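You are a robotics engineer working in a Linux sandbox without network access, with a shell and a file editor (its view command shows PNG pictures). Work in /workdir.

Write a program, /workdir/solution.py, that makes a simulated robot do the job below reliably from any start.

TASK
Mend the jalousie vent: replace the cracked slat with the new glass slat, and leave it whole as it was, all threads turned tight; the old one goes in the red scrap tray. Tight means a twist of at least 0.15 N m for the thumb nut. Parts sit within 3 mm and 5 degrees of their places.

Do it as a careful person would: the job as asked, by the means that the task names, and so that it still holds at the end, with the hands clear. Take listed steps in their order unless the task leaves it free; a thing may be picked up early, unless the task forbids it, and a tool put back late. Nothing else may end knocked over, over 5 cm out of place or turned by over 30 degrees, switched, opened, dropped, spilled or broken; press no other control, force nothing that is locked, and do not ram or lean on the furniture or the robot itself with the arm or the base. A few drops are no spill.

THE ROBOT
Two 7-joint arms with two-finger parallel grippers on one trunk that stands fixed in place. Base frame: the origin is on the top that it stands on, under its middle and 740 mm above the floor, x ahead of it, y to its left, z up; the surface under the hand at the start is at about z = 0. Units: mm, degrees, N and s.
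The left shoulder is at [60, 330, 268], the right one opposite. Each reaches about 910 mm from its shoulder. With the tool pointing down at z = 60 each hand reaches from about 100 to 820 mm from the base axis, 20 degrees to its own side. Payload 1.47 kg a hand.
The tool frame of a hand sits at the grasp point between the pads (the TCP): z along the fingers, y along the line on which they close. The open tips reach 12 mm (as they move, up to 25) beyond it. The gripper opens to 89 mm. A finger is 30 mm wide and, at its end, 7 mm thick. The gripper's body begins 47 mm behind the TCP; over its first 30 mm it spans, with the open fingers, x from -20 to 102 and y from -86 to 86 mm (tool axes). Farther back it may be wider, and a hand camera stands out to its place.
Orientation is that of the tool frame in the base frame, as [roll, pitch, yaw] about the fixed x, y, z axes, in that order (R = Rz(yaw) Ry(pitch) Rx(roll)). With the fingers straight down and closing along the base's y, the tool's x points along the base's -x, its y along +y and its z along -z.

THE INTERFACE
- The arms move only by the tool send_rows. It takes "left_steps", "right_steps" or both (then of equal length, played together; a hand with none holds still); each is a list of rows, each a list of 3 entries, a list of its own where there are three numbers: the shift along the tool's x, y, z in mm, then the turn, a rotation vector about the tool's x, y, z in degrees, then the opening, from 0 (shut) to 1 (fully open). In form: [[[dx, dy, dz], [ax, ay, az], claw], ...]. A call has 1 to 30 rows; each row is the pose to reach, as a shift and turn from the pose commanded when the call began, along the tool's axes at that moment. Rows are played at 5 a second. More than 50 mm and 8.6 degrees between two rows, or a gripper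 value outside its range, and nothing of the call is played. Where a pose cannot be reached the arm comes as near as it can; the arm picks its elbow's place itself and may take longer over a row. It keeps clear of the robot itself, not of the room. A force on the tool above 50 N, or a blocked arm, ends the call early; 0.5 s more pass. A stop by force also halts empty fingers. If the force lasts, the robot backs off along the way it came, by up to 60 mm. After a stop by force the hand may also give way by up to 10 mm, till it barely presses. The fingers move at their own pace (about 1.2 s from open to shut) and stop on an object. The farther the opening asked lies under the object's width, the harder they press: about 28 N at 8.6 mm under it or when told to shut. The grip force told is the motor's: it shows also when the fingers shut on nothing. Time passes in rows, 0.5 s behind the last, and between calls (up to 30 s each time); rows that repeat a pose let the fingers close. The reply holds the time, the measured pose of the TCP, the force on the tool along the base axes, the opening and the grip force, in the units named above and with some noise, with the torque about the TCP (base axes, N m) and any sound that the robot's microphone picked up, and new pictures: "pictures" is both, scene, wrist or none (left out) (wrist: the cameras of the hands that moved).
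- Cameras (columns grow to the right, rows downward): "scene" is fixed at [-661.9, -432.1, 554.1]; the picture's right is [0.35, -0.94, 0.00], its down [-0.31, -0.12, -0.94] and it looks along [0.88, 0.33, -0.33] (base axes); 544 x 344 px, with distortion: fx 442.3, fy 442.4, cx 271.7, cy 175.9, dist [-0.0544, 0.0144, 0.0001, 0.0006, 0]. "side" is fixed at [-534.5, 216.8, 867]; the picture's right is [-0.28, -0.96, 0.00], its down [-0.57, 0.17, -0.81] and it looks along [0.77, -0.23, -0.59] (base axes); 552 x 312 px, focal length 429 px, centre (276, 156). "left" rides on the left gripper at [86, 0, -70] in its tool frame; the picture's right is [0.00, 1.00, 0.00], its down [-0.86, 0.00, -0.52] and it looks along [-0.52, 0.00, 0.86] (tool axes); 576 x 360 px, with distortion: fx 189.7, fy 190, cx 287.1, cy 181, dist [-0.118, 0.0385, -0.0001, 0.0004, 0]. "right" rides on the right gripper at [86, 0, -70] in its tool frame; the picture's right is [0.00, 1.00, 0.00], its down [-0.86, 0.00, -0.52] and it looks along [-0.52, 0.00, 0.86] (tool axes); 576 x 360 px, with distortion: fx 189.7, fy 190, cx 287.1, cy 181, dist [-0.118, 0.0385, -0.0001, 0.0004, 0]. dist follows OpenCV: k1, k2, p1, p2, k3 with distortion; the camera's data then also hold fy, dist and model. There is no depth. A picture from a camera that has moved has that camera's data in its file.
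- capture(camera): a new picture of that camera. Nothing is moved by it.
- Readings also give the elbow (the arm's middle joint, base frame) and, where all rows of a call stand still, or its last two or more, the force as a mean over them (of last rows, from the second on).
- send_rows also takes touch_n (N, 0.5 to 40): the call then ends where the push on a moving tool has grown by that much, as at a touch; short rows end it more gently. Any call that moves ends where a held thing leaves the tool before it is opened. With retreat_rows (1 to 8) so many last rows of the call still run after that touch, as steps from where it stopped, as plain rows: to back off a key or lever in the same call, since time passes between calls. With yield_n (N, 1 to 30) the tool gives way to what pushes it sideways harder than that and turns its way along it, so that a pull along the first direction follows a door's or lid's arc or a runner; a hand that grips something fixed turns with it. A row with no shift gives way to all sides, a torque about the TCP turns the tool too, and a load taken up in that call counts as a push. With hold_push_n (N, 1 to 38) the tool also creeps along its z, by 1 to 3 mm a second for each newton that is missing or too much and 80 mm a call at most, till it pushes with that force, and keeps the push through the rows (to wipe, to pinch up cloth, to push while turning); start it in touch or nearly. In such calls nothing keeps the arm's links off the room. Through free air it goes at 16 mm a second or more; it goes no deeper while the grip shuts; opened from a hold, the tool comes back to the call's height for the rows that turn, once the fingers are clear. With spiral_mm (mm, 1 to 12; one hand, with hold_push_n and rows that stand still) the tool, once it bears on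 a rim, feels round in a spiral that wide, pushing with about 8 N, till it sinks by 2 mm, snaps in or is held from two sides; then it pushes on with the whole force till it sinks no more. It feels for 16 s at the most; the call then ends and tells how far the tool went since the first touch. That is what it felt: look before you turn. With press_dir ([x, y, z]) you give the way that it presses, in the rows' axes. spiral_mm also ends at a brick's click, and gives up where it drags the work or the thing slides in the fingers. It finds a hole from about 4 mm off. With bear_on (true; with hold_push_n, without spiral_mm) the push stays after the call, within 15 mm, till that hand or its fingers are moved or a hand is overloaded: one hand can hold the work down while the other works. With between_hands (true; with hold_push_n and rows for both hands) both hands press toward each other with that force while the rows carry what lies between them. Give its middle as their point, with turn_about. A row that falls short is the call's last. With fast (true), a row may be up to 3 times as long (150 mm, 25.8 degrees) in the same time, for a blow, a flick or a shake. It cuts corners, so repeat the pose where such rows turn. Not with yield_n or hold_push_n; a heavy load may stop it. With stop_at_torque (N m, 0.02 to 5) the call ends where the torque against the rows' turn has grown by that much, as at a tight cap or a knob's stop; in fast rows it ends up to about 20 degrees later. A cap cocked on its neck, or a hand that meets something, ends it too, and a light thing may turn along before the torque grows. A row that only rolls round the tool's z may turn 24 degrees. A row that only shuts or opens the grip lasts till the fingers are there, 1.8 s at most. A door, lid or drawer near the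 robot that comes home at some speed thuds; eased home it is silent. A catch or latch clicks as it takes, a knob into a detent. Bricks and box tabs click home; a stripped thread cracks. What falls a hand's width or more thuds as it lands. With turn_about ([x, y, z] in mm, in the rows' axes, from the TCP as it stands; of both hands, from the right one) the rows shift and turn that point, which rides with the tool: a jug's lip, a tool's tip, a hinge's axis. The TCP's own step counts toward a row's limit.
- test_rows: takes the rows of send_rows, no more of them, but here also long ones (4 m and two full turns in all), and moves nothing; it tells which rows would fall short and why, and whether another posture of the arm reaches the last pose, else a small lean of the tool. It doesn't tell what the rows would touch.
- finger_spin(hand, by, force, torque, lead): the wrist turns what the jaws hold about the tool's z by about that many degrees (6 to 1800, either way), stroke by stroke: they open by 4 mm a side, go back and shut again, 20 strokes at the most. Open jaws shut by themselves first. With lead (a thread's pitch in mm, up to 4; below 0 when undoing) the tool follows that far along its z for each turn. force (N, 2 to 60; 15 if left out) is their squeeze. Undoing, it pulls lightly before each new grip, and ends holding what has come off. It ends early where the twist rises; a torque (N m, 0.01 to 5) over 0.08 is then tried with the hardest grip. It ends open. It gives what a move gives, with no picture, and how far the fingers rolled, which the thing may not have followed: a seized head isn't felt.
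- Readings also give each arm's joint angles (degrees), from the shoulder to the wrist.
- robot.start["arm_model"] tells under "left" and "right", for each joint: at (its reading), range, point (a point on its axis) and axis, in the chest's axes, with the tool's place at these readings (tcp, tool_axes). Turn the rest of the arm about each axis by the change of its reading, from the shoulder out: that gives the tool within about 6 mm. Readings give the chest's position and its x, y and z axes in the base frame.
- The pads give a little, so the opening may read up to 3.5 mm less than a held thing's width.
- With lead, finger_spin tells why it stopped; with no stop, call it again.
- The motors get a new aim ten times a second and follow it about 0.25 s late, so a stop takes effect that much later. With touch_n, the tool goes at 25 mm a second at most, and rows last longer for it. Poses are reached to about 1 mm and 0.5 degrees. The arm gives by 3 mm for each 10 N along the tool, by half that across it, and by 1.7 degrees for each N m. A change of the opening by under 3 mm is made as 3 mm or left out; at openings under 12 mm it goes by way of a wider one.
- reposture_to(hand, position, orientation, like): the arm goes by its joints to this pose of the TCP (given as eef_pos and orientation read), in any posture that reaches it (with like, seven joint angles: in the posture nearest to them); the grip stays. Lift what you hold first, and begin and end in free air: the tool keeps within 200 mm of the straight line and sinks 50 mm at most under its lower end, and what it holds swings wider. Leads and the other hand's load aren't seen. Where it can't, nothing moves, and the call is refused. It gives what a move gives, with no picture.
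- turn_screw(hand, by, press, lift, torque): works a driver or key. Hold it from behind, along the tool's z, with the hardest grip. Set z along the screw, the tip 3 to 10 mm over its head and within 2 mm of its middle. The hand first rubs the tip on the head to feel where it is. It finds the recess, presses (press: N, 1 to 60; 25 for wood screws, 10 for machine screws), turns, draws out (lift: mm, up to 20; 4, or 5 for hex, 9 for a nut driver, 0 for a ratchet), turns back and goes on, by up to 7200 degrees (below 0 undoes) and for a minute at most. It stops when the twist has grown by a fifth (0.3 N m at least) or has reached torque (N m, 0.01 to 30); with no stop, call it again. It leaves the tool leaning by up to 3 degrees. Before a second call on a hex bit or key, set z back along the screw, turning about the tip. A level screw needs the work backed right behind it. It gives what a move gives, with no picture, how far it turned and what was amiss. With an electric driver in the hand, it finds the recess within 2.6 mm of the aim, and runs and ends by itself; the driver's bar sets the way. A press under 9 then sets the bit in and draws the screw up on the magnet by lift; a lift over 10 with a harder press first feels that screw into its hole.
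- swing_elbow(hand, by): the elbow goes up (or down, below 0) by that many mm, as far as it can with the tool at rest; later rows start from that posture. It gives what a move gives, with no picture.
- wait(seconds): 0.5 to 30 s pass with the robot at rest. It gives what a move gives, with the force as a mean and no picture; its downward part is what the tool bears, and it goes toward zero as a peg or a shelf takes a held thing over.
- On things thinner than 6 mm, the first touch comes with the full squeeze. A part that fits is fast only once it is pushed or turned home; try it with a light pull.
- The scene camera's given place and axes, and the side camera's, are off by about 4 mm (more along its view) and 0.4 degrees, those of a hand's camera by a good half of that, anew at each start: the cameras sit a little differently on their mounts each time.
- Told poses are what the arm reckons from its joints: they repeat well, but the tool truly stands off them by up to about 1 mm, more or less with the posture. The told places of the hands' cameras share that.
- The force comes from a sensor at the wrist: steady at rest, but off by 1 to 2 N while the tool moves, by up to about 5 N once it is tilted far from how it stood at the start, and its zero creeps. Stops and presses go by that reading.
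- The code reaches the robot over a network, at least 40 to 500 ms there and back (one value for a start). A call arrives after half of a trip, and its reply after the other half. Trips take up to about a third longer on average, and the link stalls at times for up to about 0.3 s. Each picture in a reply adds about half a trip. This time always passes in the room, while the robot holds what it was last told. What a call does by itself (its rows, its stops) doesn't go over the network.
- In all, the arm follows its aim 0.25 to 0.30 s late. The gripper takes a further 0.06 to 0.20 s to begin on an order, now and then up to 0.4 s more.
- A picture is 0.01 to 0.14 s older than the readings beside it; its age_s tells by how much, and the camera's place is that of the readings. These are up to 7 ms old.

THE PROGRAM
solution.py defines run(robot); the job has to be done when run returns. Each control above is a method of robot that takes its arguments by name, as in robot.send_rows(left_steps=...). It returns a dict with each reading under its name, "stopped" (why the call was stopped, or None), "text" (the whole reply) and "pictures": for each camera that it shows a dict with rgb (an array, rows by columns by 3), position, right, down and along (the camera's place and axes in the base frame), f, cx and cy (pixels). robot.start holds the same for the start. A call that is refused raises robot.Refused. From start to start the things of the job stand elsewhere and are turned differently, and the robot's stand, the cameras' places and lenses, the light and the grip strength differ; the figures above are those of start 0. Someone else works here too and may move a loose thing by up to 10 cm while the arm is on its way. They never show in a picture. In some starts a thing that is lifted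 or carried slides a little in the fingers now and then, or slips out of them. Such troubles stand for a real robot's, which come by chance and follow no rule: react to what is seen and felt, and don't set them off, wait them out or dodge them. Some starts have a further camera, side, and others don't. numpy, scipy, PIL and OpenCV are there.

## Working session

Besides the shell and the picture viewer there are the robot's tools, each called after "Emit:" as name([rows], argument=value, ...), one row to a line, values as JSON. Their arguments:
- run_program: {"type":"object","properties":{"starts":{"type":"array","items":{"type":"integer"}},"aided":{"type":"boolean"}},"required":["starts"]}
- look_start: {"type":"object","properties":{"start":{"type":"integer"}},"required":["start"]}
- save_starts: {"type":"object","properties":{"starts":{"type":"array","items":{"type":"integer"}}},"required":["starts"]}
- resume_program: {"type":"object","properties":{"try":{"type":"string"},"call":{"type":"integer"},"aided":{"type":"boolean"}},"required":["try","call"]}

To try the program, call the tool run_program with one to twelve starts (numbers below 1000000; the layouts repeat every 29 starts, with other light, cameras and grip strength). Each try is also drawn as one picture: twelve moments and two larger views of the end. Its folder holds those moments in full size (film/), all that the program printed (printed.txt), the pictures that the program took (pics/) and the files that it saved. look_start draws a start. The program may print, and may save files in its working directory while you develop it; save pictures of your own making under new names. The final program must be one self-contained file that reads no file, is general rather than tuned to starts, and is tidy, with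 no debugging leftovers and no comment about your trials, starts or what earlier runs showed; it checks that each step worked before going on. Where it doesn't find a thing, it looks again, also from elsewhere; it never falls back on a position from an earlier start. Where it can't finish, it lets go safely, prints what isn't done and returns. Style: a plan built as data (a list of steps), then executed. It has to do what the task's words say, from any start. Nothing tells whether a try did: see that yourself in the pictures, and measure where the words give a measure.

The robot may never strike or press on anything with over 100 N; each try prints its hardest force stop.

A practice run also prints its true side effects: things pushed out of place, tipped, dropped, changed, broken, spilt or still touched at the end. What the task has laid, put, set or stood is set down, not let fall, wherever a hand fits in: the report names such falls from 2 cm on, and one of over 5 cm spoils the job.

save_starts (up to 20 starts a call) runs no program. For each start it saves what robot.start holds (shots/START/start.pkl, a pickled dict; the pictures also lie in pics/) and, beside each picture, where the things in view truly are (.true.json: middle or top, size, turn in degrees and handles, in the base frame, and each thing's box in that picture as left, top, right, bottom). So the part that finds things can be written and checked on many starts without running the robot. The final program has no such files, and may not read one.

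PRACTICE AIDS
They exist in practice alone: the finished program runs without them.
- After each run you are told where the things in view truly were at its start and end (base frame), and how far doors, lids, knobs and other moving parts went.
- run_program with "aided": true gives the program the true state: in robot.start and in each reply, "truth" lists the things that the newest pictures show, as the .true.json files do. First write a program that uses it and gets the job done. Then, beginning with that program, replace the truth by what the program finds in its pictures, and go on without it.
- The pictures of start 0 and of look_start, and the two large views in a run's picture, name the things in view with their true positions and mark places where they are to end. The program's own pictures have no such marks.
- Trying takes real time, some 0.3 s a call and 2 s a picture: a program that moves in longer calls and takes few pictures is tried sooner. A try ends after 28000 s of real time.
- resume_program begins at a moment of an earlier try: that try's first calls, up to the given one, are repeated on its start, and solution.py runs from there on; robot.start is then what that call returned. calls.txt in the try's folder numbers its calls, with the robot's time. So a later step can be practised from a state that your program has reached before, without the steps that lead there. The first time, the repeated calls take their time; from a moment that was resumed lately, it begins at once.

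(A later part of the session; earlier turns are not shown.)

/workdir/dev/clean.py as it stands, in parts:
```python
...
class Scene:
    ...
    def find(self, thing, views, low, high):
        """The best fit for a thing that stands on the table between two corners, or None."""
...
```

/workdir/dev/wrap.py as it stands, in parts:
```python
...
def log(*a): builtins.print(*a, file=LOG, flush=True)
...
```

Emit:
run_program(starts=[0,2,14,25], aided=true)

```text
start 0: the program ran to its end; ended at 284 s after 136 calls; force stops 0; side effects: lv nut1 is still touched; picture: runs/009_start0/film.png
truly, at the start (base frame, mm): jalousie frame middle [419.0, -4.0, 53.0], turned 24.0 degrees; glass slat middle [345.0, -37.0, 44.0], turned 24.0 degrees; glass slat middle [395.0, -14.0, 44.0], turned 24.0 degrees; glass slat middle [145.0, -6.0, 48.0], turned -5.0 degrees; glass slat middle [496.0, 31.0, 44.0], turned 24.0 degrees; keeper bar middle [419.0, -4.0, 87.0], turned 24.0 degrees; thumb nut middle [287.0, -64.0, 100.0], turned 24.0 degrees; thumb nut middle [551.0, 56.0, 100.0], turned 24.0 degrees; cracked slat middle [445.0, 9.0, 44.0], turned 24.0 degrees; red scrap tray top [708.0, -91.0, 4.0], turned 5.0 degrees; leaflet middle [590.0, 310.0, 133.0], turned 1.0 degrees; scrap tray middle [708.0, -91.0, 18.0], turned 5.0 degrees; slat holder middle [145.0, -6.0, 17.0], turned -5.0 degrees
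truly, at the end (base frame, mm): jalousie frame middle [418.0, -4.0, 53.0], turned 24.0 degrees; glass slat middle [344.0, -38.0, 44.0], turned 24.0 degrees; glass slat middle [394.0, -15.0, 44.0], turned 24.0 degrees; glass slat middle [145.0, -6.0, 48.0], turned -5.0 degrees; glass slat middle [495.0, 30.0, 44.0], turned 24.0 degrees; keeper bar middle [418.0, -4.0, 87.0], turned 24.0 degrees; thumb nut middle [466.0, -180.0, 8.0], turned -6.0 degrees; thumb nut middle [550.0, 56.0, 153.0], turned -97.0 degrees; cracked slat middle [444.0, 8.0, 44.0], turned 24.0 degrees; red scrap tray top [708.0, -91.0, 4.0], turned 5.0 degrees; leaflet middle [590.0, 310.0, 133.0], turned 1.0 degrees; scrap tray middle [708.0, -91.0, 18.0], turned 5.0 degrees; slat holder middle [145.0, -6.0, 17.0], turned -5.0 degrees
  trouble: row 2 steps farther than a row can; nothing moved
  trouble: row 2 steps farther than a row can; nothing moved
  trouble: the right hand can't get the second nut to its place
  trouble: the right hand can't get the second nut to its place
  trouble: the right hand can't get the second nut to its place
  trouble: the right hand can't get the second nut to its place
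  trouble: the right hand can't get the second nut to its place
  trouble: the right hand can't get the second nut to its place
Not done: undo the second thumb nut; take the keeper bar off; lay the cracked slat in the scrap tray; fit the 
  trouble: the right hand can't get the second nut to its place
  trouble: the right hand can't get the second nut to its place
  trouble: the right hand can't get the second nut to its place
  trouble: the right hand can't get the second nut to its place
  trouble: the right hand can't get the second nut to its place
  trouble: the right hand can't get the second nut to its place
  trouble: the right hand can't get the second nut to its place
Not done: take the hands clear.

start 2: the program ran to its end; ended at 276 s after 128 calls; force stops 0; side effects: lv nut1 is still touched; picture: runs/009_start2/film.png
truly, at the start (base frame, mm): jalousie frame middle [437.0, -142.0, 53.0], turned -39.0 degrees; glass slat middle [374.0, -91.0, 44.0], turned -39.0 degrees; glass slat middle [417.0, -126.0, 44.0], turned -39.0 degrees; glass slat middle [223.0, -28.0, 48.0], turned -35.0 degrees; glass slat middle [503.0, -195.0, 44.0], turned -39.0 degrees; keeper bar middle [437.0, -142.0, 87.0], turned -39.0 degrees; thumb nut middle [324.0, -51.0, 100.0], turned -39.0 degrees; thumb nut middle [550.0, -233.0, 100.0], turned -39.0 degrees; cracked slat middle [460.0, -160.0, 44.0], turned -39.0 degrees; red scrap tray top [759.0, -334.0, 4.0], turned -39.0 degrees; leaflet middle [625.0, 40.0, 133.0], turned -38.0 degrees; slat holder middle [223.0, -28.0, 17.0], turned -35.0 degrees
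truly, at the end (base frame, mm): jalousie frame middle [437.0, -142.0, 53.0], turned -39.0 degrees; glass slat middle [374.0, -91.0, 44.0], turned -39.0 degrees; glass slat middle [417.0, -126.0, 44.0], turned -39.0 degrees; glass slat middle [223.0, -28.0, 48.0], turned -35.0 degrees; glass slat middle [503.0, -195.0, 44.0], turned -39.0 degrees; keeper bar middle [437.0, -142.0, 87.0], turned -39.0 degrees; thumb nut middle [156.0, 83.0, 8.0], turned 170.0 degrees; thumb nut middle [550.0, -232.0, 154.0], turned -38.0 degrees; cracked slat middle [460.0, -160.0, 44.0], turned -39.0 degrees; red scrap tray top [759.0, -334.0, 4.0], turned -39.0 degrees; scrap tray middle [759.0, -334.0, 18.0], turned -39.0 degrees; leaflet middle [625.0, 40.0, 133.0], turned -38.0 degrees; slat holder middle [223.0, -28.0, 17.0], turned -35.0 degrees
  trouble: row 2 steps farther than a row can; nothing moved
  trouble: the right hand can't get the second nut to its place
  trouble: the right hand can't get the second nut to its place
  trouble: the right hand can't get the second nut to its place
  trouble: the right hand can't get the second nut to its place
  trouble: the right hand can't get the second nut to its place
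  trouble: the right hand can't get the second nut to its place
Not done: undo the second thumb nut; take the keeper bar off; lay the cracked slat in the scrap tray; fit the 
  trouble: the right hand can't get the second nut to its place
  trouble: the right hand can't get the second nut to its place
  trouble: the right hand can't get the second nut to its place
  trouble: the right hand can't get the second nut to its place
  trouble: the right hand can't get the second nut to its place
  trouble: the right hand can't get the second nut to its place
  trouble: the right hand can't get the second nut to its place
Not done: take the hands clear.

start 14: the program ran to its end; ended at 148 s after 74 calls; force stops 0; side effects: lv nut0 is still touched; picture: runs/009_start14/film.png
truly, at the start (base frame, mm): jalousie frame middle [453.0, -86.0, 53.0], turned -34.0 degrees; glass slat middle [386.0, -41.0, 44.0], turned -34.0 degrees; glass slat middle [431.0, -71.0, 44.0], turned -34.0 degrees; glass slat middle [57.0, 159.0, 48.0], turned 28.0 degrees; glass slat middle [522.0, -133.0, 44.0], turned -34.0 degrees; keeper bar middle [453.0, -86.0, 87.0], turned -34.0 degrees; thumb nut middle [332.0, -5.0, 100.0], turned -34.0 degrees; thumb nut middle [573.0, -166.0, 100.0], turned -34.0 degrees; cracked slat middle [477.0, -102.0, 44.0], turned -34.0 degrees; red scrap tray top [784.0, 64.0, 4.0], turned 12.0 degrees; leaflet middle [402.0, 298.0, 133.0], turned -15.0 degrees; scrap tray middle [784.0, 64.0, 18.0], turned 12.0 degrees
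truly, at the end (base frame, mm): jalousie frame middle [452.0, -86.0, 53.0], turned -34.0 degrees; glass slat middle [385.0, -41.0, 44.0], turned -34.0 degrees; glass slat middle [431.0, -72.0, 44.0], turned -34.0 degrees; glass slat middle [57.0, 159.0, 48.0], turned 28.0 degrees; glass slat middle [522.0, -133.0, 44.0], turned -34.0 degrees; keeper bar middle [452.0, -86.0, 87.0], turned -34.0 degrees; thumb nut middle [332.0, -5.0, 152.0], turned -154.0 degrees; thumb nut middle [573.0, -166.0, 100.0], turned -34.0 degrees; cracked slat middle [477.0, -102.0, 44.0], turned -34.0 degrees; red scrap tray top [784.0, 64.0, 4.0], turned 12.0 degrees; leaflet middle [402.0, 298.0, 133.0], turned -15.0 degrees; slat holder middle [57.0, 159.0, 17.0], turned 28.0 degrees
  trouble: row 2 steps farther than a row can; nothing moved
  trouble: the right hand can't get the first nut to its place
  trouble: the right hand can't get the first nut to its place
  trouble: the right hand can't get the first nut to its place
  trouble: the right hand can't get the first nut to its place
  trouble: the right hand can't get the first nut to its place
  trouble: the right hand can't get the first nut to its place
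Not done: undo the first thumb nut; undo the second thumb nut; take the keeper bar off; lay the cracked slat i
  trouble: the right hand can't get the first nut to its place
  trouble: the right hand can't get the first nut to its place
  trouble: the right hand can't get the first nut to its place
  trouble: the right hand can't get the first nut to its place
  trouble: the right hand can't get the first nut to its place
  trouble: the right hand can't get the first nut to its place
  trouble: the right hand can't get the first nut to its place
Not done: take the hands clear.

start 25: the program ran to its end; ended at 571 s after 308 calls; force stops 0; side effects: none; picture: runs/009_start25/film.png
truly, at the start (base frame, mm): jalousie frame middle [513.0, -67.0, 53.0], turned -33.0 degrees; glass slat middle [446.0, -22.0, 44.0], turned -33.0 degrees; glass slat middle [492.0, -53.0, 44.0], turned -33.0 degrees; glass slat middle [219.0, -47.0, 48.0], turned -31.0 degrees; glass slat middle [584.0, -113.0, 44.0], turned -33.0 degrees; keeper bar middle [513.0, -67.0, 87.0], turned -33.0 degrees; thumb nut middle [392.0, 13.0, 100.0], turned -33.0 degrees; thumb nut middle [634.0, -146.0, 100.0], turned -33.0 degrees; cracked slat middle [538.0, -83.0, 44.0], turned -33.0 degrees; red scrap tray top [817.0, 12.0, 4.0], turned -8.0 degrees; slat holder middle [219.0, -47.0, 17.0], turned -31.0 degrees; leaflet middle [567.0, 299.0, 133.0], turned -11.0 degrees
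truly, at the end (base frame, mm): jalousie frame middle [527.0, -185.0, 60.0], turned -42.0 degrees; glass slat middle [467.0, -131.0, 51.0], turned -45.0 degrees; glass slat middle [508.0, -167.0, 51.0], turned -45.0 degrees; glass slat middle [549.0, -204.0, 51.0], turned 135.0 degrees; glass slat middle [590.0, -241.0, 51.0], turned -45.0 degrees; keeper bar middle [528.0, -183.0, 93.0], turned -42.0 degrees; thumb nut middle [422.0, -85.0, 107.0], turned -131.0 degrees; thumb nut middle [441.0, -236.0, 9.0], turned 147.0 degrees; cracked slat middle [827.0, 12.0, 7.0], turned 174.0 degrees; red scrap tray top [817.0, 12.0, 4.0], turned -8.0 degrees; leaflet middle [567.0, 299.0, 133.0], turned -11.0 degrees
  trouble: the keeper bar slipped out of the fingers
  trouble: the keeper bar stops 4 mm short of its seat
  trouble: the first nut isn't seen in its place
  trouble: the right hand stopped (right hand): the held thing left the tool; the commanded pose is now the me
  trouble: neither hand can take the first nut to its place
  trouble: neither hand can take the first nut to its place
  trouble: neither hand can take the first nut to its place
  trouble: neither hand can take the first nut to its place
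  trouble: neither hand can take the first nut to its place
Not done: tighten the first thumb nut; tighten the second thumb nut.
```

```bash
cd /workdir
f=runs/009_start25/log.txt; wc -l $f; grep -vE "^[0-9]+ t[0-9]+ . (11x|2x\[0.0 0.0 -1.5\])" $f | grep -E "^(##|   )" | cut -c1-135 | sed -n 1,200p | awk 'NR<=22 || /##/ || /vent/ && /find/' | head -70
```

```text
370 runs/009_start25/log.txt
## find the vent, the new slat and the scrap tray
   find@8 vent [515.9 -67.7 0.0 -33.3] s0.38 n1314 err[2.9 -0.7 -0.3] tilt0
   find@8 scrap tray [818.2 11.5 0.0 -7.8] s0.54 n147 err[1.2 -0.5 0.2] tiltNone
   find@8 leaflet [569.0 296.7 0.0 -11.0] s0.37 n366 err[2.0 -2.3 -0.0] tilt0
   find@8 slat holder [222.0 -49.0 0.0 149.2] s0.47 n163 
## find the cracked slat
   find@15 vent [513.7 -67.8 0.0 -33.1] s0.39 n371 err[0.7 -0.8 -0.1] tilt0
   fit@15 vent  d[-2.8 -1.0 -3.3 0.1 -0.1 -0.1] s0.57 n553 err[0.0 0.0 -0.4] tilt0 
   fit@15 vent  d[-1.0 0.4 -3.3 0.1 -0.1 -0.3] s0.57 n552 err[0.0 0.0 -0.4] tilt0 
   fit@15 vent  d[0.1 0.7 0.0 0.0 0.0 0.1] s0.59 n1696 err[0.5 0.6 -0.3] tilt0 mount[-0.40 0.42 -3.71 -0.21 -0.04 -0.01]
   blue [0.0 0.0 135.8 0.0 0.0]
## undo the first thumb nut
   find@18 vent [513.7 -66.0 0.0 -33.2] s0.54 n358 err[0.7 1.0 -0.2] tilt0
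   fit@18 vent  d[0.1 0.4 -0.3 0.0 -0.1 0.1] s0.54 n353 err[0.8 0.9 -0.2] tilt0 
   fit@18 vent  d[0.1 -0.0 -0.3 0.0 -0.1 0.0] s0.54 n354 err[0.8 0.9 -0.2] tilt0 
   fit@21 vent  d[-0.1 0.0 0.3 0.0 -0.0 0.0] s0.58 n295 err[0.8 1.0 -0.1] tilt0 
   fit@59 first nut jaws d[-0.3 0.1 -0.3 -0.0 -0.0 -0.0] s0.98 n45 err[0.1 0.6 0.7 29.8] tilt0 
   fit@65 first nut  d[0.3 -0.5 -0.1 0.0 -0.0 -0.0] s0.83 n59 err[-0.2 0.3 -0.1 29.8] tilt0 
## undo the second thumb nut
   find@67 vent [513.0 -66.6 0.0 -33.3] s0.49 n404 err[-0.0 0.4 -0.3] tilt0
   fit@67 vent  d[-0.4 -0.9 0.1 0.0 0.0 -0.1] s0.49 n404 err[-0.0 0.5 -0.3] tilt0 
   fit@67 vent  d[0.0 0.0 0.2 0.0 0.0 0.0] s0.49 n404 err[-0.0 0.5 -0.3] tilt0 
## take the keeper bar off
   find@116 vent [513.1 -66.6 0.0 -33.2] s0.50 n279 err[0.1 0.4 -0.2] tilt0
## lay the cracked slat in the scrap tray
   find@138 vent [513.3 -66.9 0.0 -33.2] s0.42 n386 err[0.3 0.1 -0.2] tilt0
## fit the new slat
   find@182 vent [513.2 -67.5 0.0 -33.3] s0.50 n419 err[0.2 -0.5 -0.3] tilt0
## put the keeper bar back
##   trouble: the keeper bar slipped out of the fingers
   find@225 vent [513.4 -66.6 0.0 -33.2] s0.55 n283 err[0.4 0.4 -0.2] tilt0
##   trouble: the keeper bar stops 4 mm short of its seat
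   find@235 vent [513.2 -66.7 0.0 -33.2] s0.54 n300 err[0.2 0.3 -0.2] tilt0
## tighten the first thumb nut
   find@264 vent [513.2 -66.2 0.0 -33.1] s0.50 n275 err[0.2 0.8 -0.1] tilt0
##   trouble: the first nut isn't seen in its place
##   trouble: the right hand stopped (right hand): the held thing left the tool; the commanded pose is now the measured one
##   trouble: neither hand can take the first nut to its place
##   trouble: neither hand can take the first nut to its place
##   trouble: neither hand can take the first nut to its place
##   trouble: neither hand can take the first nut to its place
##   trouble: neither hand can take the first nut to its place
## Not done: tighten the first thumb nut; tighten the second thumb nut.
```

View /workdir/runs/009_start25/film.png

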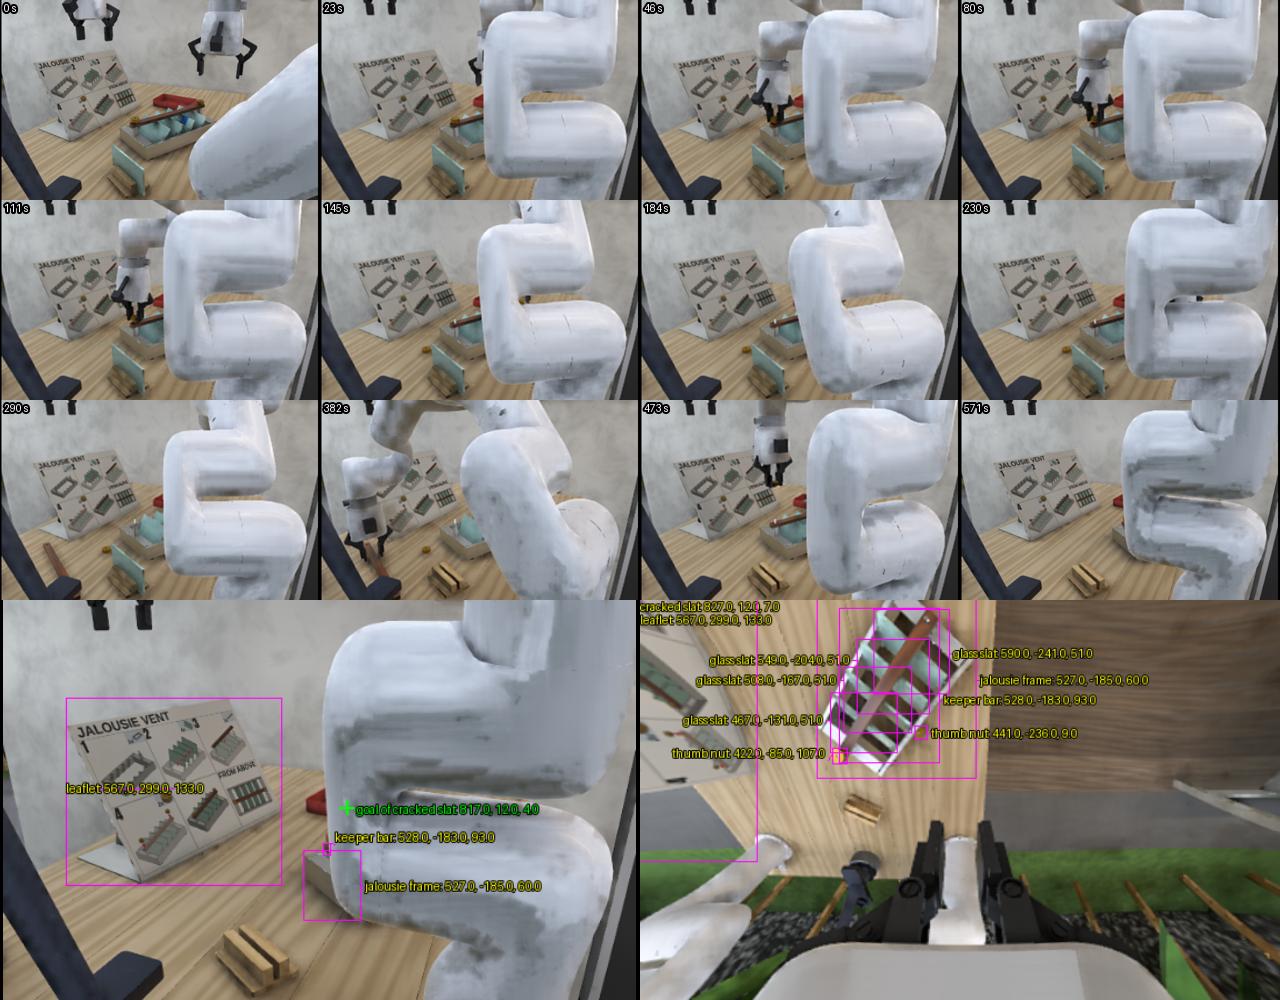

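```bash
cd /workdir; f=runs/009_start25/log.txt; n=$(grep -n "tighten the first thumb nut$" $f | cut -d: -f1); sed -n "$((n+16)),\$p" $f | sed -E "s/'stop_at_torque'/T/; s/\[0.0 0.0 /[/; s/the force on the tool changed by as much as w/touch/" | cut -c1-150 | grep -v "neither"
```

```text
261 t469 r 16x[0.0 -0.1 -60.2] {'touch_n': 9}-> [330.1 90.1 87.5] F[0.8 0.3 0.3] Mz0.00 g28.2  
262 t472 r REPOSE dq1 -> [391.7 12.5 240.2] F[0.2 0.1 0.3] Mz0.01 g28.2  
263 t473 r REPOSE dq1 -> [391.8 12.2 169.9] F[0.6 0.2 0.2] Mz0.01 g28.2  
   find@264 vent [513.2 -66.2 0.0 -33.1] s0.50 n275 err[0.2 0.8 -0.1] tilt0
   fit@264 vent  d[-0.2 0.5 -0.0 0.0 -0.0 0.1] s0.50 n272 err[0.2 0.8 -0.1] tilt0 
   fit@264 vent  d[-0.0 0.0 -0.0 0.0] s0.50 n272 err[0.2 0.8 -0.1] tilt0 
   fit@264 first nut jaws d[-0.6 0.1 -0.1 -0.0 -0.3 0.0] s0.90 n43 err[-0.4 -0.9 0.0 -30.0] tilt0 
265 t475 r 1x[1.1 -0.4 0.1][0 -1 0] -> [391.1 13.5 169.9] F[0.8 0.2 0.3] Mz0.01 g28.2  
266 t477 r 8x[0.7 0.8 31.1] {'touch_n': 6}-> [392.8 13.9 139.1] F[0.8 0.2 0.2] Mz0.01 g28.2  
   fit@267 vent  d[0.1 0.1 -0.2 0.0 0.0 -0.1] s0.50 n229 err[0.3 0.8 -0.3] tilt0 
   fit@267 first nut jaws d[0.1 0.0 0.5 -0.0 1.0 -0.0] s0.97 n46 err[0.5 -0.2 0.7 -30.0] tilt1 
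268 t478 r 1x[-1.0 -0.1 0.8][-0 1 0] -> [392.3 13.0 137.7] F[0.7 0.4 0.3] Mz0.00 g28.2  
269 t479 r 1x[0.1 -0.2 -0.6] -> [392.2 13.0 138.8] F[0.8 0.3 0.4] Mz0.01 g28.2  
270 t480 r 1x[0.1 -0.1 0.5] -> [392.4 12.9 138.5] F[0.8 0.2 0.4] Mz0.02 g28.2  
271 t481 r 1x[0.1 -0.3 0.2] -> [391.7 13.4 138.0] F[0.4 -0.1 0.3] Mz0.00 g28.2  
272 t483 r 12x[-0.2 0.5 13.2] {'touch_n': 3.0}-> [392.2 12.8 133.7] F[0.4 0.0 1.0] Mz0.00 g28.2 STOP touch 
273 t486 r 2x[0.0] {'hold_push_n': 4, 'spiral_mm': 3}-> [391.9 12.5 126.0] F[0.9 0.6 1.2] Mz0.03 g28.2 STOP it sank and bears again, or is held from t
274 t487 r 1x[0.0] -> [392.0 12.5 126.0] F[0.6 0.1 1.1] Mz0.01 g45.4  
   fit@275 vent  d[0.2 0.1 0.1 -0.0 -0.0 0.0] s0.56 n287 err[0.6 0.8 -0.2] tilt0 
276 t489 r 1x[0.9 -0.2 -1.0][0 -1 0] -> [391.9 12.4 126.9] F[0.7 0.5 0.9] Mz0.00 g45.4  
277 t489 r 1x[1.0 -0.2 -0.1] -> [392.8 13.7 126.8] F[0.5 0.4 0.8] Mz0.01 g45.4  
278 t490 r 1x[-0.6 -0.2 -0.2] -> [392.4 13.9 127.7] F[0.8 0.4 1.0] Mz0.01 g46.1  
279 t491 r 1x[-0.5 0.2 0.7] -> [391.7 13.6 126.7] F[0.7 0.4 0.5] Mz0.00 g45.4  
280 t493 r 6x[-0.3][0 0 -120] -> [391.8 13.2 126.9] F[0.8 -0.3 1.1] Mz0.01 g37.8  
281 t497 r 11x[0.7][0 0 240] {T: 0.24}-> [392.7 12.8 125.8] F[3.7 -0.3 0.9] Mz0.04 g28.2  
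282 t500 r 12x[0.1 -0.3 -0.4][0 0 -240] -> [392.5 13.0 126.6] F[0.7 0.4 0.7] Mz0.01 g38.1  
283 t503 r 11x[0.7][0 0 240] {T: 0.24}-> [392.5 13.3 125.7] F[0.2 0.1 0.9] Mz-0.01 g28.2  
284 t507 r 12x[0.0 0.1 0.0][0 0 -241] -> [392.3 12.9 125.5] F[0.9 0.3 1.0] Mz0.00 g38.1  
285 t511 r 11x[0.7][0 0 240] {T: 0.24}-> [392.7 13.0 124.9] F[0.7 0.2 0.9] Mz-0.01 g28.2  
286 t514 r 12x[-0.0 0.0 -0.0][0 0 -240] -> [391.8 13.1 125.3] F[0.9 0.0 1.3] Mz0.01 g38.1  
287 t517 r 11x[0.7][0 0 240] {T: 0.24}-> [392.5 13.0 124.8] F[1.2 -0.1 1.2] Mz0.00 g28.2  
288 t521 r 12x[0.0 -0.0 0.5][0 0 -240] -> [391.8 13.2 124.0] F[1.0 -0.1 1.1] Mz0.00 g38.1  
289 t524 r 11x[0.7][0 0 240] {T: 0.24}-> [392.5 12.9 123.5] F[1.9 -1.2 1.3] Mz0.01 g28.2  
290 t528 r 12x[0.1 -0.0 -0.2][0 0 -240] -> [391.5 13.6 123.4] F[0.7 0.3 1.1] Mz0.02 g38.1  
291 t531 r 11x[0.7][0 0 240] {T: 0.24}-> [392.6 12.7 122.6] F[1.2 -2.7 1.9] Mz0.04 g28.2  
292 t534 r 12x[0.3 0.1 -0.6][0 0 -240] -> [392.1 13.1 123.1] F[1.1 0.0 0.5] Mz0.01 g38.1  
293 t538 r 11x[0.7][0 0 240] {T: 0.24}-> [392.4 13.1 122.4] F[0.3 -0.3 0.9] Mz0.01 g28.2  
294 t541 r 12x[-0.0 0.1 -0.0][0 0 -240] -> [392.0 12.6 122.6] F[0.9 0.1 0.7] Mz0.00 g38.1  
295 t544 r 11x[0.7][0 0 240] {T: 0.24}-> [392.5 12.5 122.1] F[0.9 0.0 0.9] Mz-0.02 g28.2  
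296 t548 r 12x[0.4][0 0 -240] -> [392.4 12.4 121.1] F[0.8 0.3 1.0] Mz0.01 g38.1  
297 t551 r 11x[0.7][0 0 240] {T: 0.24}-> [392.1 13.4 120.8] F[1.3 0.7 1.2] Mz0.14 g28.2  
298 t554 r 11x[-0.0 -0.1 -0.2][0 0 -240] -> [392.8 12.6 121.1] F[0.9 -0.1 1.5] Mz-0.01 g37.8  
299 t556 r 11x[0.7][0 0 240] {T: 0.24}-> [392.2 13.2 121.2] F[1.3 0.0 1.0] Mz-0.03 g26.9 STOP the torque grew by the amount asked; the comm 
300 t557 r 2x[-0.0 0.0 0.4][0 0 -12] -> [392.1 13.3 121.2] F[1.0 0.0 1.0] Mz0.01 g37.8  
301 t560 r 13x[0.1][0 0 48] {T: 0.24}-> [391.3 13.3 120.6] F[-0.5 -0.2 1.6] Mz-0.10 g27.2 STOP the torque grew by the amount asked; the comm 
302 t562 r 13x[0.1 -0.0 -49.3] {'touch_n': 9}-> [390.0 12.0 121.3] F[-1.1 0.2 -5.7] Mz0.00 g26.9 STOP touch 
303 t565 r 13x[0.3 -0.2 -48.6] {'touch_n': 9}-> [391.8 12.7 173.2] F[3.4 -1.4 -9.2] Mz-0.02 g27.2  
   fit@304 first nut seat d[0.0 0.0 -0.0 0.0] s0.00 n0 err[-0.7 1.3 -52.5 -22.2] tilt11 
##   trouble: the first nut isn't seen in its place
   find@305 first nut None
   fit@305 first nut seat d[-0.0 0.0 0.0 0.0 -0.0 -0.0] s0.00 n0 err[-0.7 1.3 -46.0 -22.2] tilt11 
   fit@305 first nut seat d[0.0 -0.0 0.0 0.0 -0.0 -0.0] s0.00 n0 err[195.8 87.3 99.1 -1.2] tilt0 
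306 t568 r REPOSE dq55 -> [492.9 -151.1 316.5] F[1.3 -0.8 2.5] Mz-0.01 g16.3 STOP the held thing left the tool; the commanded p ['heard: thud']
##   trouble: the right hand stopped (right hand): the held thing left the tool; the commanded pose is now the measured one
   find@307 first nut [391.0 -99.2 0.0 10.3] s0.76 n26 err[-31.0 -14.2 -99.0 -38.7] tilt4
   fit@307 first nut seat d[-0.0 0.0 0.0 0.0 -0.0 -0.0] s0.00 n0 err[-29.7 98.3 -0.0 7.8] tilt4 
   fit@307 first nut seat d[0.0 -0.0 0.0 0.0 -0.0 -0.0] s0.00 n0 err[212.8 -60.7 0.1 7.8] tilt4 
## Not done: tighten the first thumb nut; tighten the second thumb nut.
308 t571 r REPOSE dq0 -> [468.3 -330.8 434.9] F[0.8 0.1 1.1] Mz0.00 g19.5  
cpu 37.131980478
```

```bash
cd /workdir; grep -B5 -A12 -m1 "REFUSED" runs/009_start14/log.txt | sed -E "s/\[0.0 0.0 /[/; s/the force on the tool changed by as much as w/touch/" | cut -c1-150
```

```text
40 t74 r 11x[-0.7][0 0 -240] -> [332.4 -5.6 124.1] F[-0.2 -0.4 0.7] Mz0.00 g28.0  
41 t75 r 2x[-1.5] -> [332.4 -5.6 124.1] F[0.7 0.7 -2.4] Mz0.03 g28.0  
42 t78 r 11x[0.0 -0.1 1.2][0 0 240] -> [332.5 -5.7 124.5] F[0.1] Mz0.02 g38.0  
43 t82 r 11x[-0.7][0 0 -240] -> [332.5 -5.6 125.0] F[-0.1 -0.4 0.5] Mz0.01 g28.0  
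44 t83 r 2x[-1.5] -> [332.5 -5.6 125.0] F[1.5 1.4 -5.3] Mz0.03 g28.0  
45 REFUSED send_rows row 2 steps farther than a row can; nothing moved
##   trouble: row 2 steps farther than a row can; nothing moved
46 t86 r 12x[0.4 0.0 -45.7] {'touch_n': 9}-> [332.5 -6.1 172.3] F[-0.1 0.3 0.1] Mz0.01 g38.0  
47 t90 r 1x[0.0] -> [332.3 -6.1 172.0] F[-0.1 0.1 0.1] Mz0.01 g46.0  
48 t94 r REPOSE dq1 -> [332.7 -5.4 173.9] F[0.1 0.1 0.2] Mz0.01 g46.0  
   find@49 vent [452.8 -86.1 0.0 -33.8] s0.57 n376 err[0.8 -0.1 0.2] tilt0
   fit@49 vent  d[-0.1 -0.2 -0.6 0.0 0.1 0.1] s0.57 n374 err[0.7 -0.1 0.2] tilt0 
   fit@49 vent  d[-0.1 -0.0 -0.6 0.0 0.1 0.0] s0.57 n374 err[0.7 -0.1 0.2] tilt0 
50 t95 r 1x[-0.3 -0.2 1.0] -> [332.6 -5.0 172.8] F[0.0 0.1 0.3] Mz0.01 g46.0  
51 t98 r 12x[-0.4 -0.1 44.4] {'touch_n': 6}-> [332.0 -5.9 128.2] F[0.1 0.1 0.2] Mz0.02 g46.0  
   fit@52 vent  d[0.2 0.0 0.0 0.1 0.1 -0.1] s0.57 n288 err[0.9 -0.2 0.1] tilt0 
53 t100 r 1x[0.6 0.3 -0.9] -> [333.0 -5.4 129.4] F[0.1 0.1 0.2] Mz0.01 g46.0  
54 t101 r 1x[-0.4 -0.2 0.3] -> [332.0 -5.7 129.4] F[0.0 0.1 0.3] Mz0.01 g46.0  
```

```bash
cd /workdir; cat > dev/lg.sh <<'E'
#!/bin/bash
# lg.sh run from-pattern to-pattern : compact log
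awk -v a="$2" -v b="$3" '$0~a{p=1} p&&$0~b&&!($0~a){exit} p' /workdir/runs/$1/log.txt | grep -vE "REPOSE.*g[0-9.]+  $|r? 1x\[.*Mz.*  $|find@" | sed -E "s/\{'stop_at_torque'/{T/; s/\{'touch_n': ([0-9.]+)\}/T\1/; s/\[0.0 0.0 /[/; s/the force on the tool changed by as much as w/touch/; s/ t[0-9]+ / /; s/ Mz-?0.0[0-9]//; s/ tilt0 *$//" | cut -c1-${4:-140}
E
chmod +x dev/lg.sh; dev/lg.sh 009_start25 "^## lay the" "^## tighten" | grep -v " vent "
```

```text
## lay the cracked slat in the scrap tray
140 r 22x[0.4 -0.0 85.1] T6-> [558.7 -95.9 86.1] F[0.3 -0.2 0.6] g17.9  
146 r 3x[-0.4 0.5 5.2] T5-> [556.2 -95.6 81.0] F[0.9 -0.2 0.8] g17.9  
148 r 23x[0.0 -0.0 -90.4] T9-> [595.4 -120.9 158.4] F[0.6 -0.1 -1.5] g6.1  
   fit@152 scrap tray  d[-1.4 3.7 0.8 0.0 -0.0 -0.1] s0.76 n105 err[0.3 3.3 0.0] tiltNone 
   fit@152 scrap tray  d[-0.1 3.2 0.8 0.0 -0.0 -0.1] s0.77 n106 err[0.3 3.3 0.0] tiltNone 
   fit@152 cracked slat jaws d[-0.3 0.3 -0.0 -0.4 0.3 0.3] s0.10 n9 err[0.8 0.7 1.9 0.1] tilt52 
154 r 15x[0.8 -45.2 35.0] T6-> [797.2 18.4 69.2] F[0.6 0.1 -0.8] g6.1  
   fit@155 scrap tray  d[0.4 -0.1 0.2 0.0 -0.0 -0.3] s0.67 n68 err[0.7 3.2 -0.3] tiltNone 
   fit@155 cracked slat jaws d[-2.3 0.2 0.5 -0.2 -1.1 0.2] s0.10 n9 err[0.0 -1.5 1.3 1.1] tilt51 
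160 r 11x[-0.5 -11.9 9.7] T3.0-> [797.9 17.7 56.3] F[0.7 0.1 1.3] g6.1 STOP touch 
163 r 9x[-0.1 -0.0 -26.0] T8-> [777.5 20.3 72.3] F[1.1 -0.2 1.0] g25.9  
164 r 14x[-0.2 42.6 -33.3] T9-> [776.8 20.6 126.3] F[1.2 0.1 0.3] g25.9  
## fit the new slat
   fit@169 slat holder  d[3.9 0.3 0.0 -0.0 0.0 0.3] s0.87 n74 err[-0.5 -0.3 0.5]
   fit@169 slat holder  d[-0.0 0.1 0.0 -0.0 0.0 0.0] s0.87 n74 err[-0.5 -0.3 0.5]
171 r 13x[17.4 -1.2 46.9] T6-> [220.5 -42.1 94.8] F[0.8 -0.3 0.9] g17.9  
   fit@172 slat holder  d[-0.0 -0.9 -0.2 0.0 -0.0 0.0] s0.76 n89 err[0.0 0.6 0.5]
177 r 3x[2.0 0.5 4.9] T5-> [221.6 -40.9 89.5] F[1.0 -0.3 0.5] g17.9  
179 r 14x[-19.1 0.1 -52.2] T9-> [222.0 -41.5 145.2] F[0.7 -0.4 -1.1] g6.1  
   fit@182 new slat jaws d[1.3 -0.1 -0.3 0.1 0.0 -0.2] s0.71 n58 err[0.5 -0.8 -0.0 -0.1] tilt31 
184 r 11x[14.6 -0.5 40.5] T6-> [572.6 -112.1 120.6] F[1.0 -0.2 -0.9] g6.1  
   fit@185 new slat jaws d[0.2 0.2 -0.1 -0.2 -0.4 0.2] s0.73 n59 err[-0.2 -0.3 0.1 0.2] tilt31 
190 r 16x[13.4 0.4 36.4] T6-> [555.2 -101.4 85.9] F[0.8 0.4 -0.6] Mz0.11 g6.1  
191 r 7x[3.3 -0.1 9.2] T5-> [552.6 -99.6 80.1] F[0.6 -0.6 1.1] Mz0.14 g6.1 STOP touch 
193 r 23x[-30.8 -0.4 -83.8] T9-> [591.0 -125.1 157.0] F[0.9 0.0 0.5] g17.9  
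   fit@194 new slat seat d[0.6 -1.4 -0.7 -1.5 0.1 0.1] s0.75 n82 err[-1.8 -0.6 -1.0 -0.4] tilt31 
## put the keeper bar back
   fit@197 keeper bar  d[-0.2 -0.1 -0.2 -0.0 -0.0 0.0] s0.54 n92 err[0.1 0.6 -0.2 -0.3]
   fit@197 keeper bar  d[-0.2 -0.0 -0.0 -0.0] s0.54 n92 err[0.1 0.6 -0.2 -0.3]
199 r 14x[0.3 -0.9 55.1] T6-> [236.2 224.4 32.1] F[0.9 0.0 0.7] g40.0  
   fit@200 keeper bar  d[-0.0 -0.1 0.0 -0.0 0.0 -0.0] s0.55 n67 err[0.1 0.6 0.0 -0.4]
205 r 3x[-0.3 0.4 4.9] T5-> [235.6 223.4 27.7] F[0.4 0.2 0.7] g40.0  
207 r 15x[-0.1 0.4 -59.7] T9-> [236.1 223.1 57.4] F[0.6 0.2 1.0] g9.9 STOP the held thing left the tool; the commanded p 
##   trouble: the keeper bar slipped out of the fingers
208 r 8x[-0.1 0.2 -30.0] T9-> [236.4 222.9 87.9] F[0.9 0.1 0.3] g9.9  
   fit@209 keeper bar seat d[-0.0 0.0 0.0 0.0 -0.0 0.0] s0.00 n0 err[311.6 -240.4 79.6 0.6]
   fit@212 keeper bar  d[0.2 0.1 -0.1 0.0 -0.0 0.0] s0.55 n95 err[0.1 0.4 -0.1 0.3]
   fit@212 keeper bar  d[-0.0 -0.0 -0.1 0.0 -0.0 -0.0] s0.55 n95 err[0.1 0.4 -0.1 0.3]
214 r 14x[-0.2 -0.5 54.6] T6-> [235.4 225.3 33.1] F[0.7 0.0 1.0] g40.0  
   fit@215 keeper bar  d[0.0 -0.3 -0.1 0.0 0.0 0.0] s0.56 n71 err[0.3 0.3 -0.1 0.3]
220 r 3x[-0.3 -0.6 5.5] T5-> [235.0 225.4 28.0] F[1.0 -0.1 0.6] g40.0  
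222 r 15x[-0.0 0.0 -58.9] T9-> [235.5 225.4 86.5] F[0.9 0.0 0.3] g22.1  
   fit@225 keeper bar jaws d[0.1 -0.1 -0.8 0.0 -1.3 -0.1] s0.62 n64 err[-0.0 -0.8 2.4 -0.4] tilt3 
227 r 8x[1.1 1.4 30.8] T6-> [565.8 -101.0 138.4] F[0.8 -0.1 0.1] g22.1  
   fit@228 keeper bar jaws d[0.2 -0.1 -0.1 0.0 0.2 -0.2] s0.41 n43 err[0.3 -0.2 1.9 -0.2] tilt1 
231 r 12x[0.5 -0.2 14.0] T3.0-> [565.9 -100.1 124.9] F[0.9 0.2 0.2] g22.1  
232 r 13x[0.6 0.5 19.4] T4-> [565.9 -100.3 111.3] F[1.0 -0.2 2.0] g22.1 STOP touch 
##   trouble: the keeper bar stops 4 mm short of its seat
233 r 15x[-1.8 0.4 -58.0] T9-> [565.4 -100.6 168.8] F[0.7 -0.3 0.1] g22.1  
   fit@235 keeper bar jaws d[-0.3 0.0 -0.5 -0.0 0.8 -0.0] s0.48 n50 err[0.8 0.3 2.6 -0.1]
237 r 8x[0.1 0.4 31.8] T6-> [564.8 -100.4 139.7] F[0.7 0.1 0.6] g22.1  
   fit@238 keeper bar jaws d[0.1 -0.0 -0.3 0.0 -0.2 -0.0] s0.49 n50 err[0.5 0.2 2.2 -0.2] tilt1 
243 r 13x[0.3 -0.2 14.8] T3.0-> [566.0 -99.8 125.6] F[0.7 0.3 0.4] g22.1  
244 r 13x[0.1 0.8 18.7] T4-> [564.9 -100.6 111.0] F[0.4 0.2 1.2] g22.1 STOP touch 
246 r 16x[-0.7 0.0 -61.1] T9-> [565.1 -100.2 172.1] F[0.5 0.3 0.6] g40.0  
   fit@247 keeper bar seat d[-0.1 -0.3 -0.6 0.0 0.0 0.2] s0.67 n114 err[0.8 -0.9 -1.0 0.0]
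```

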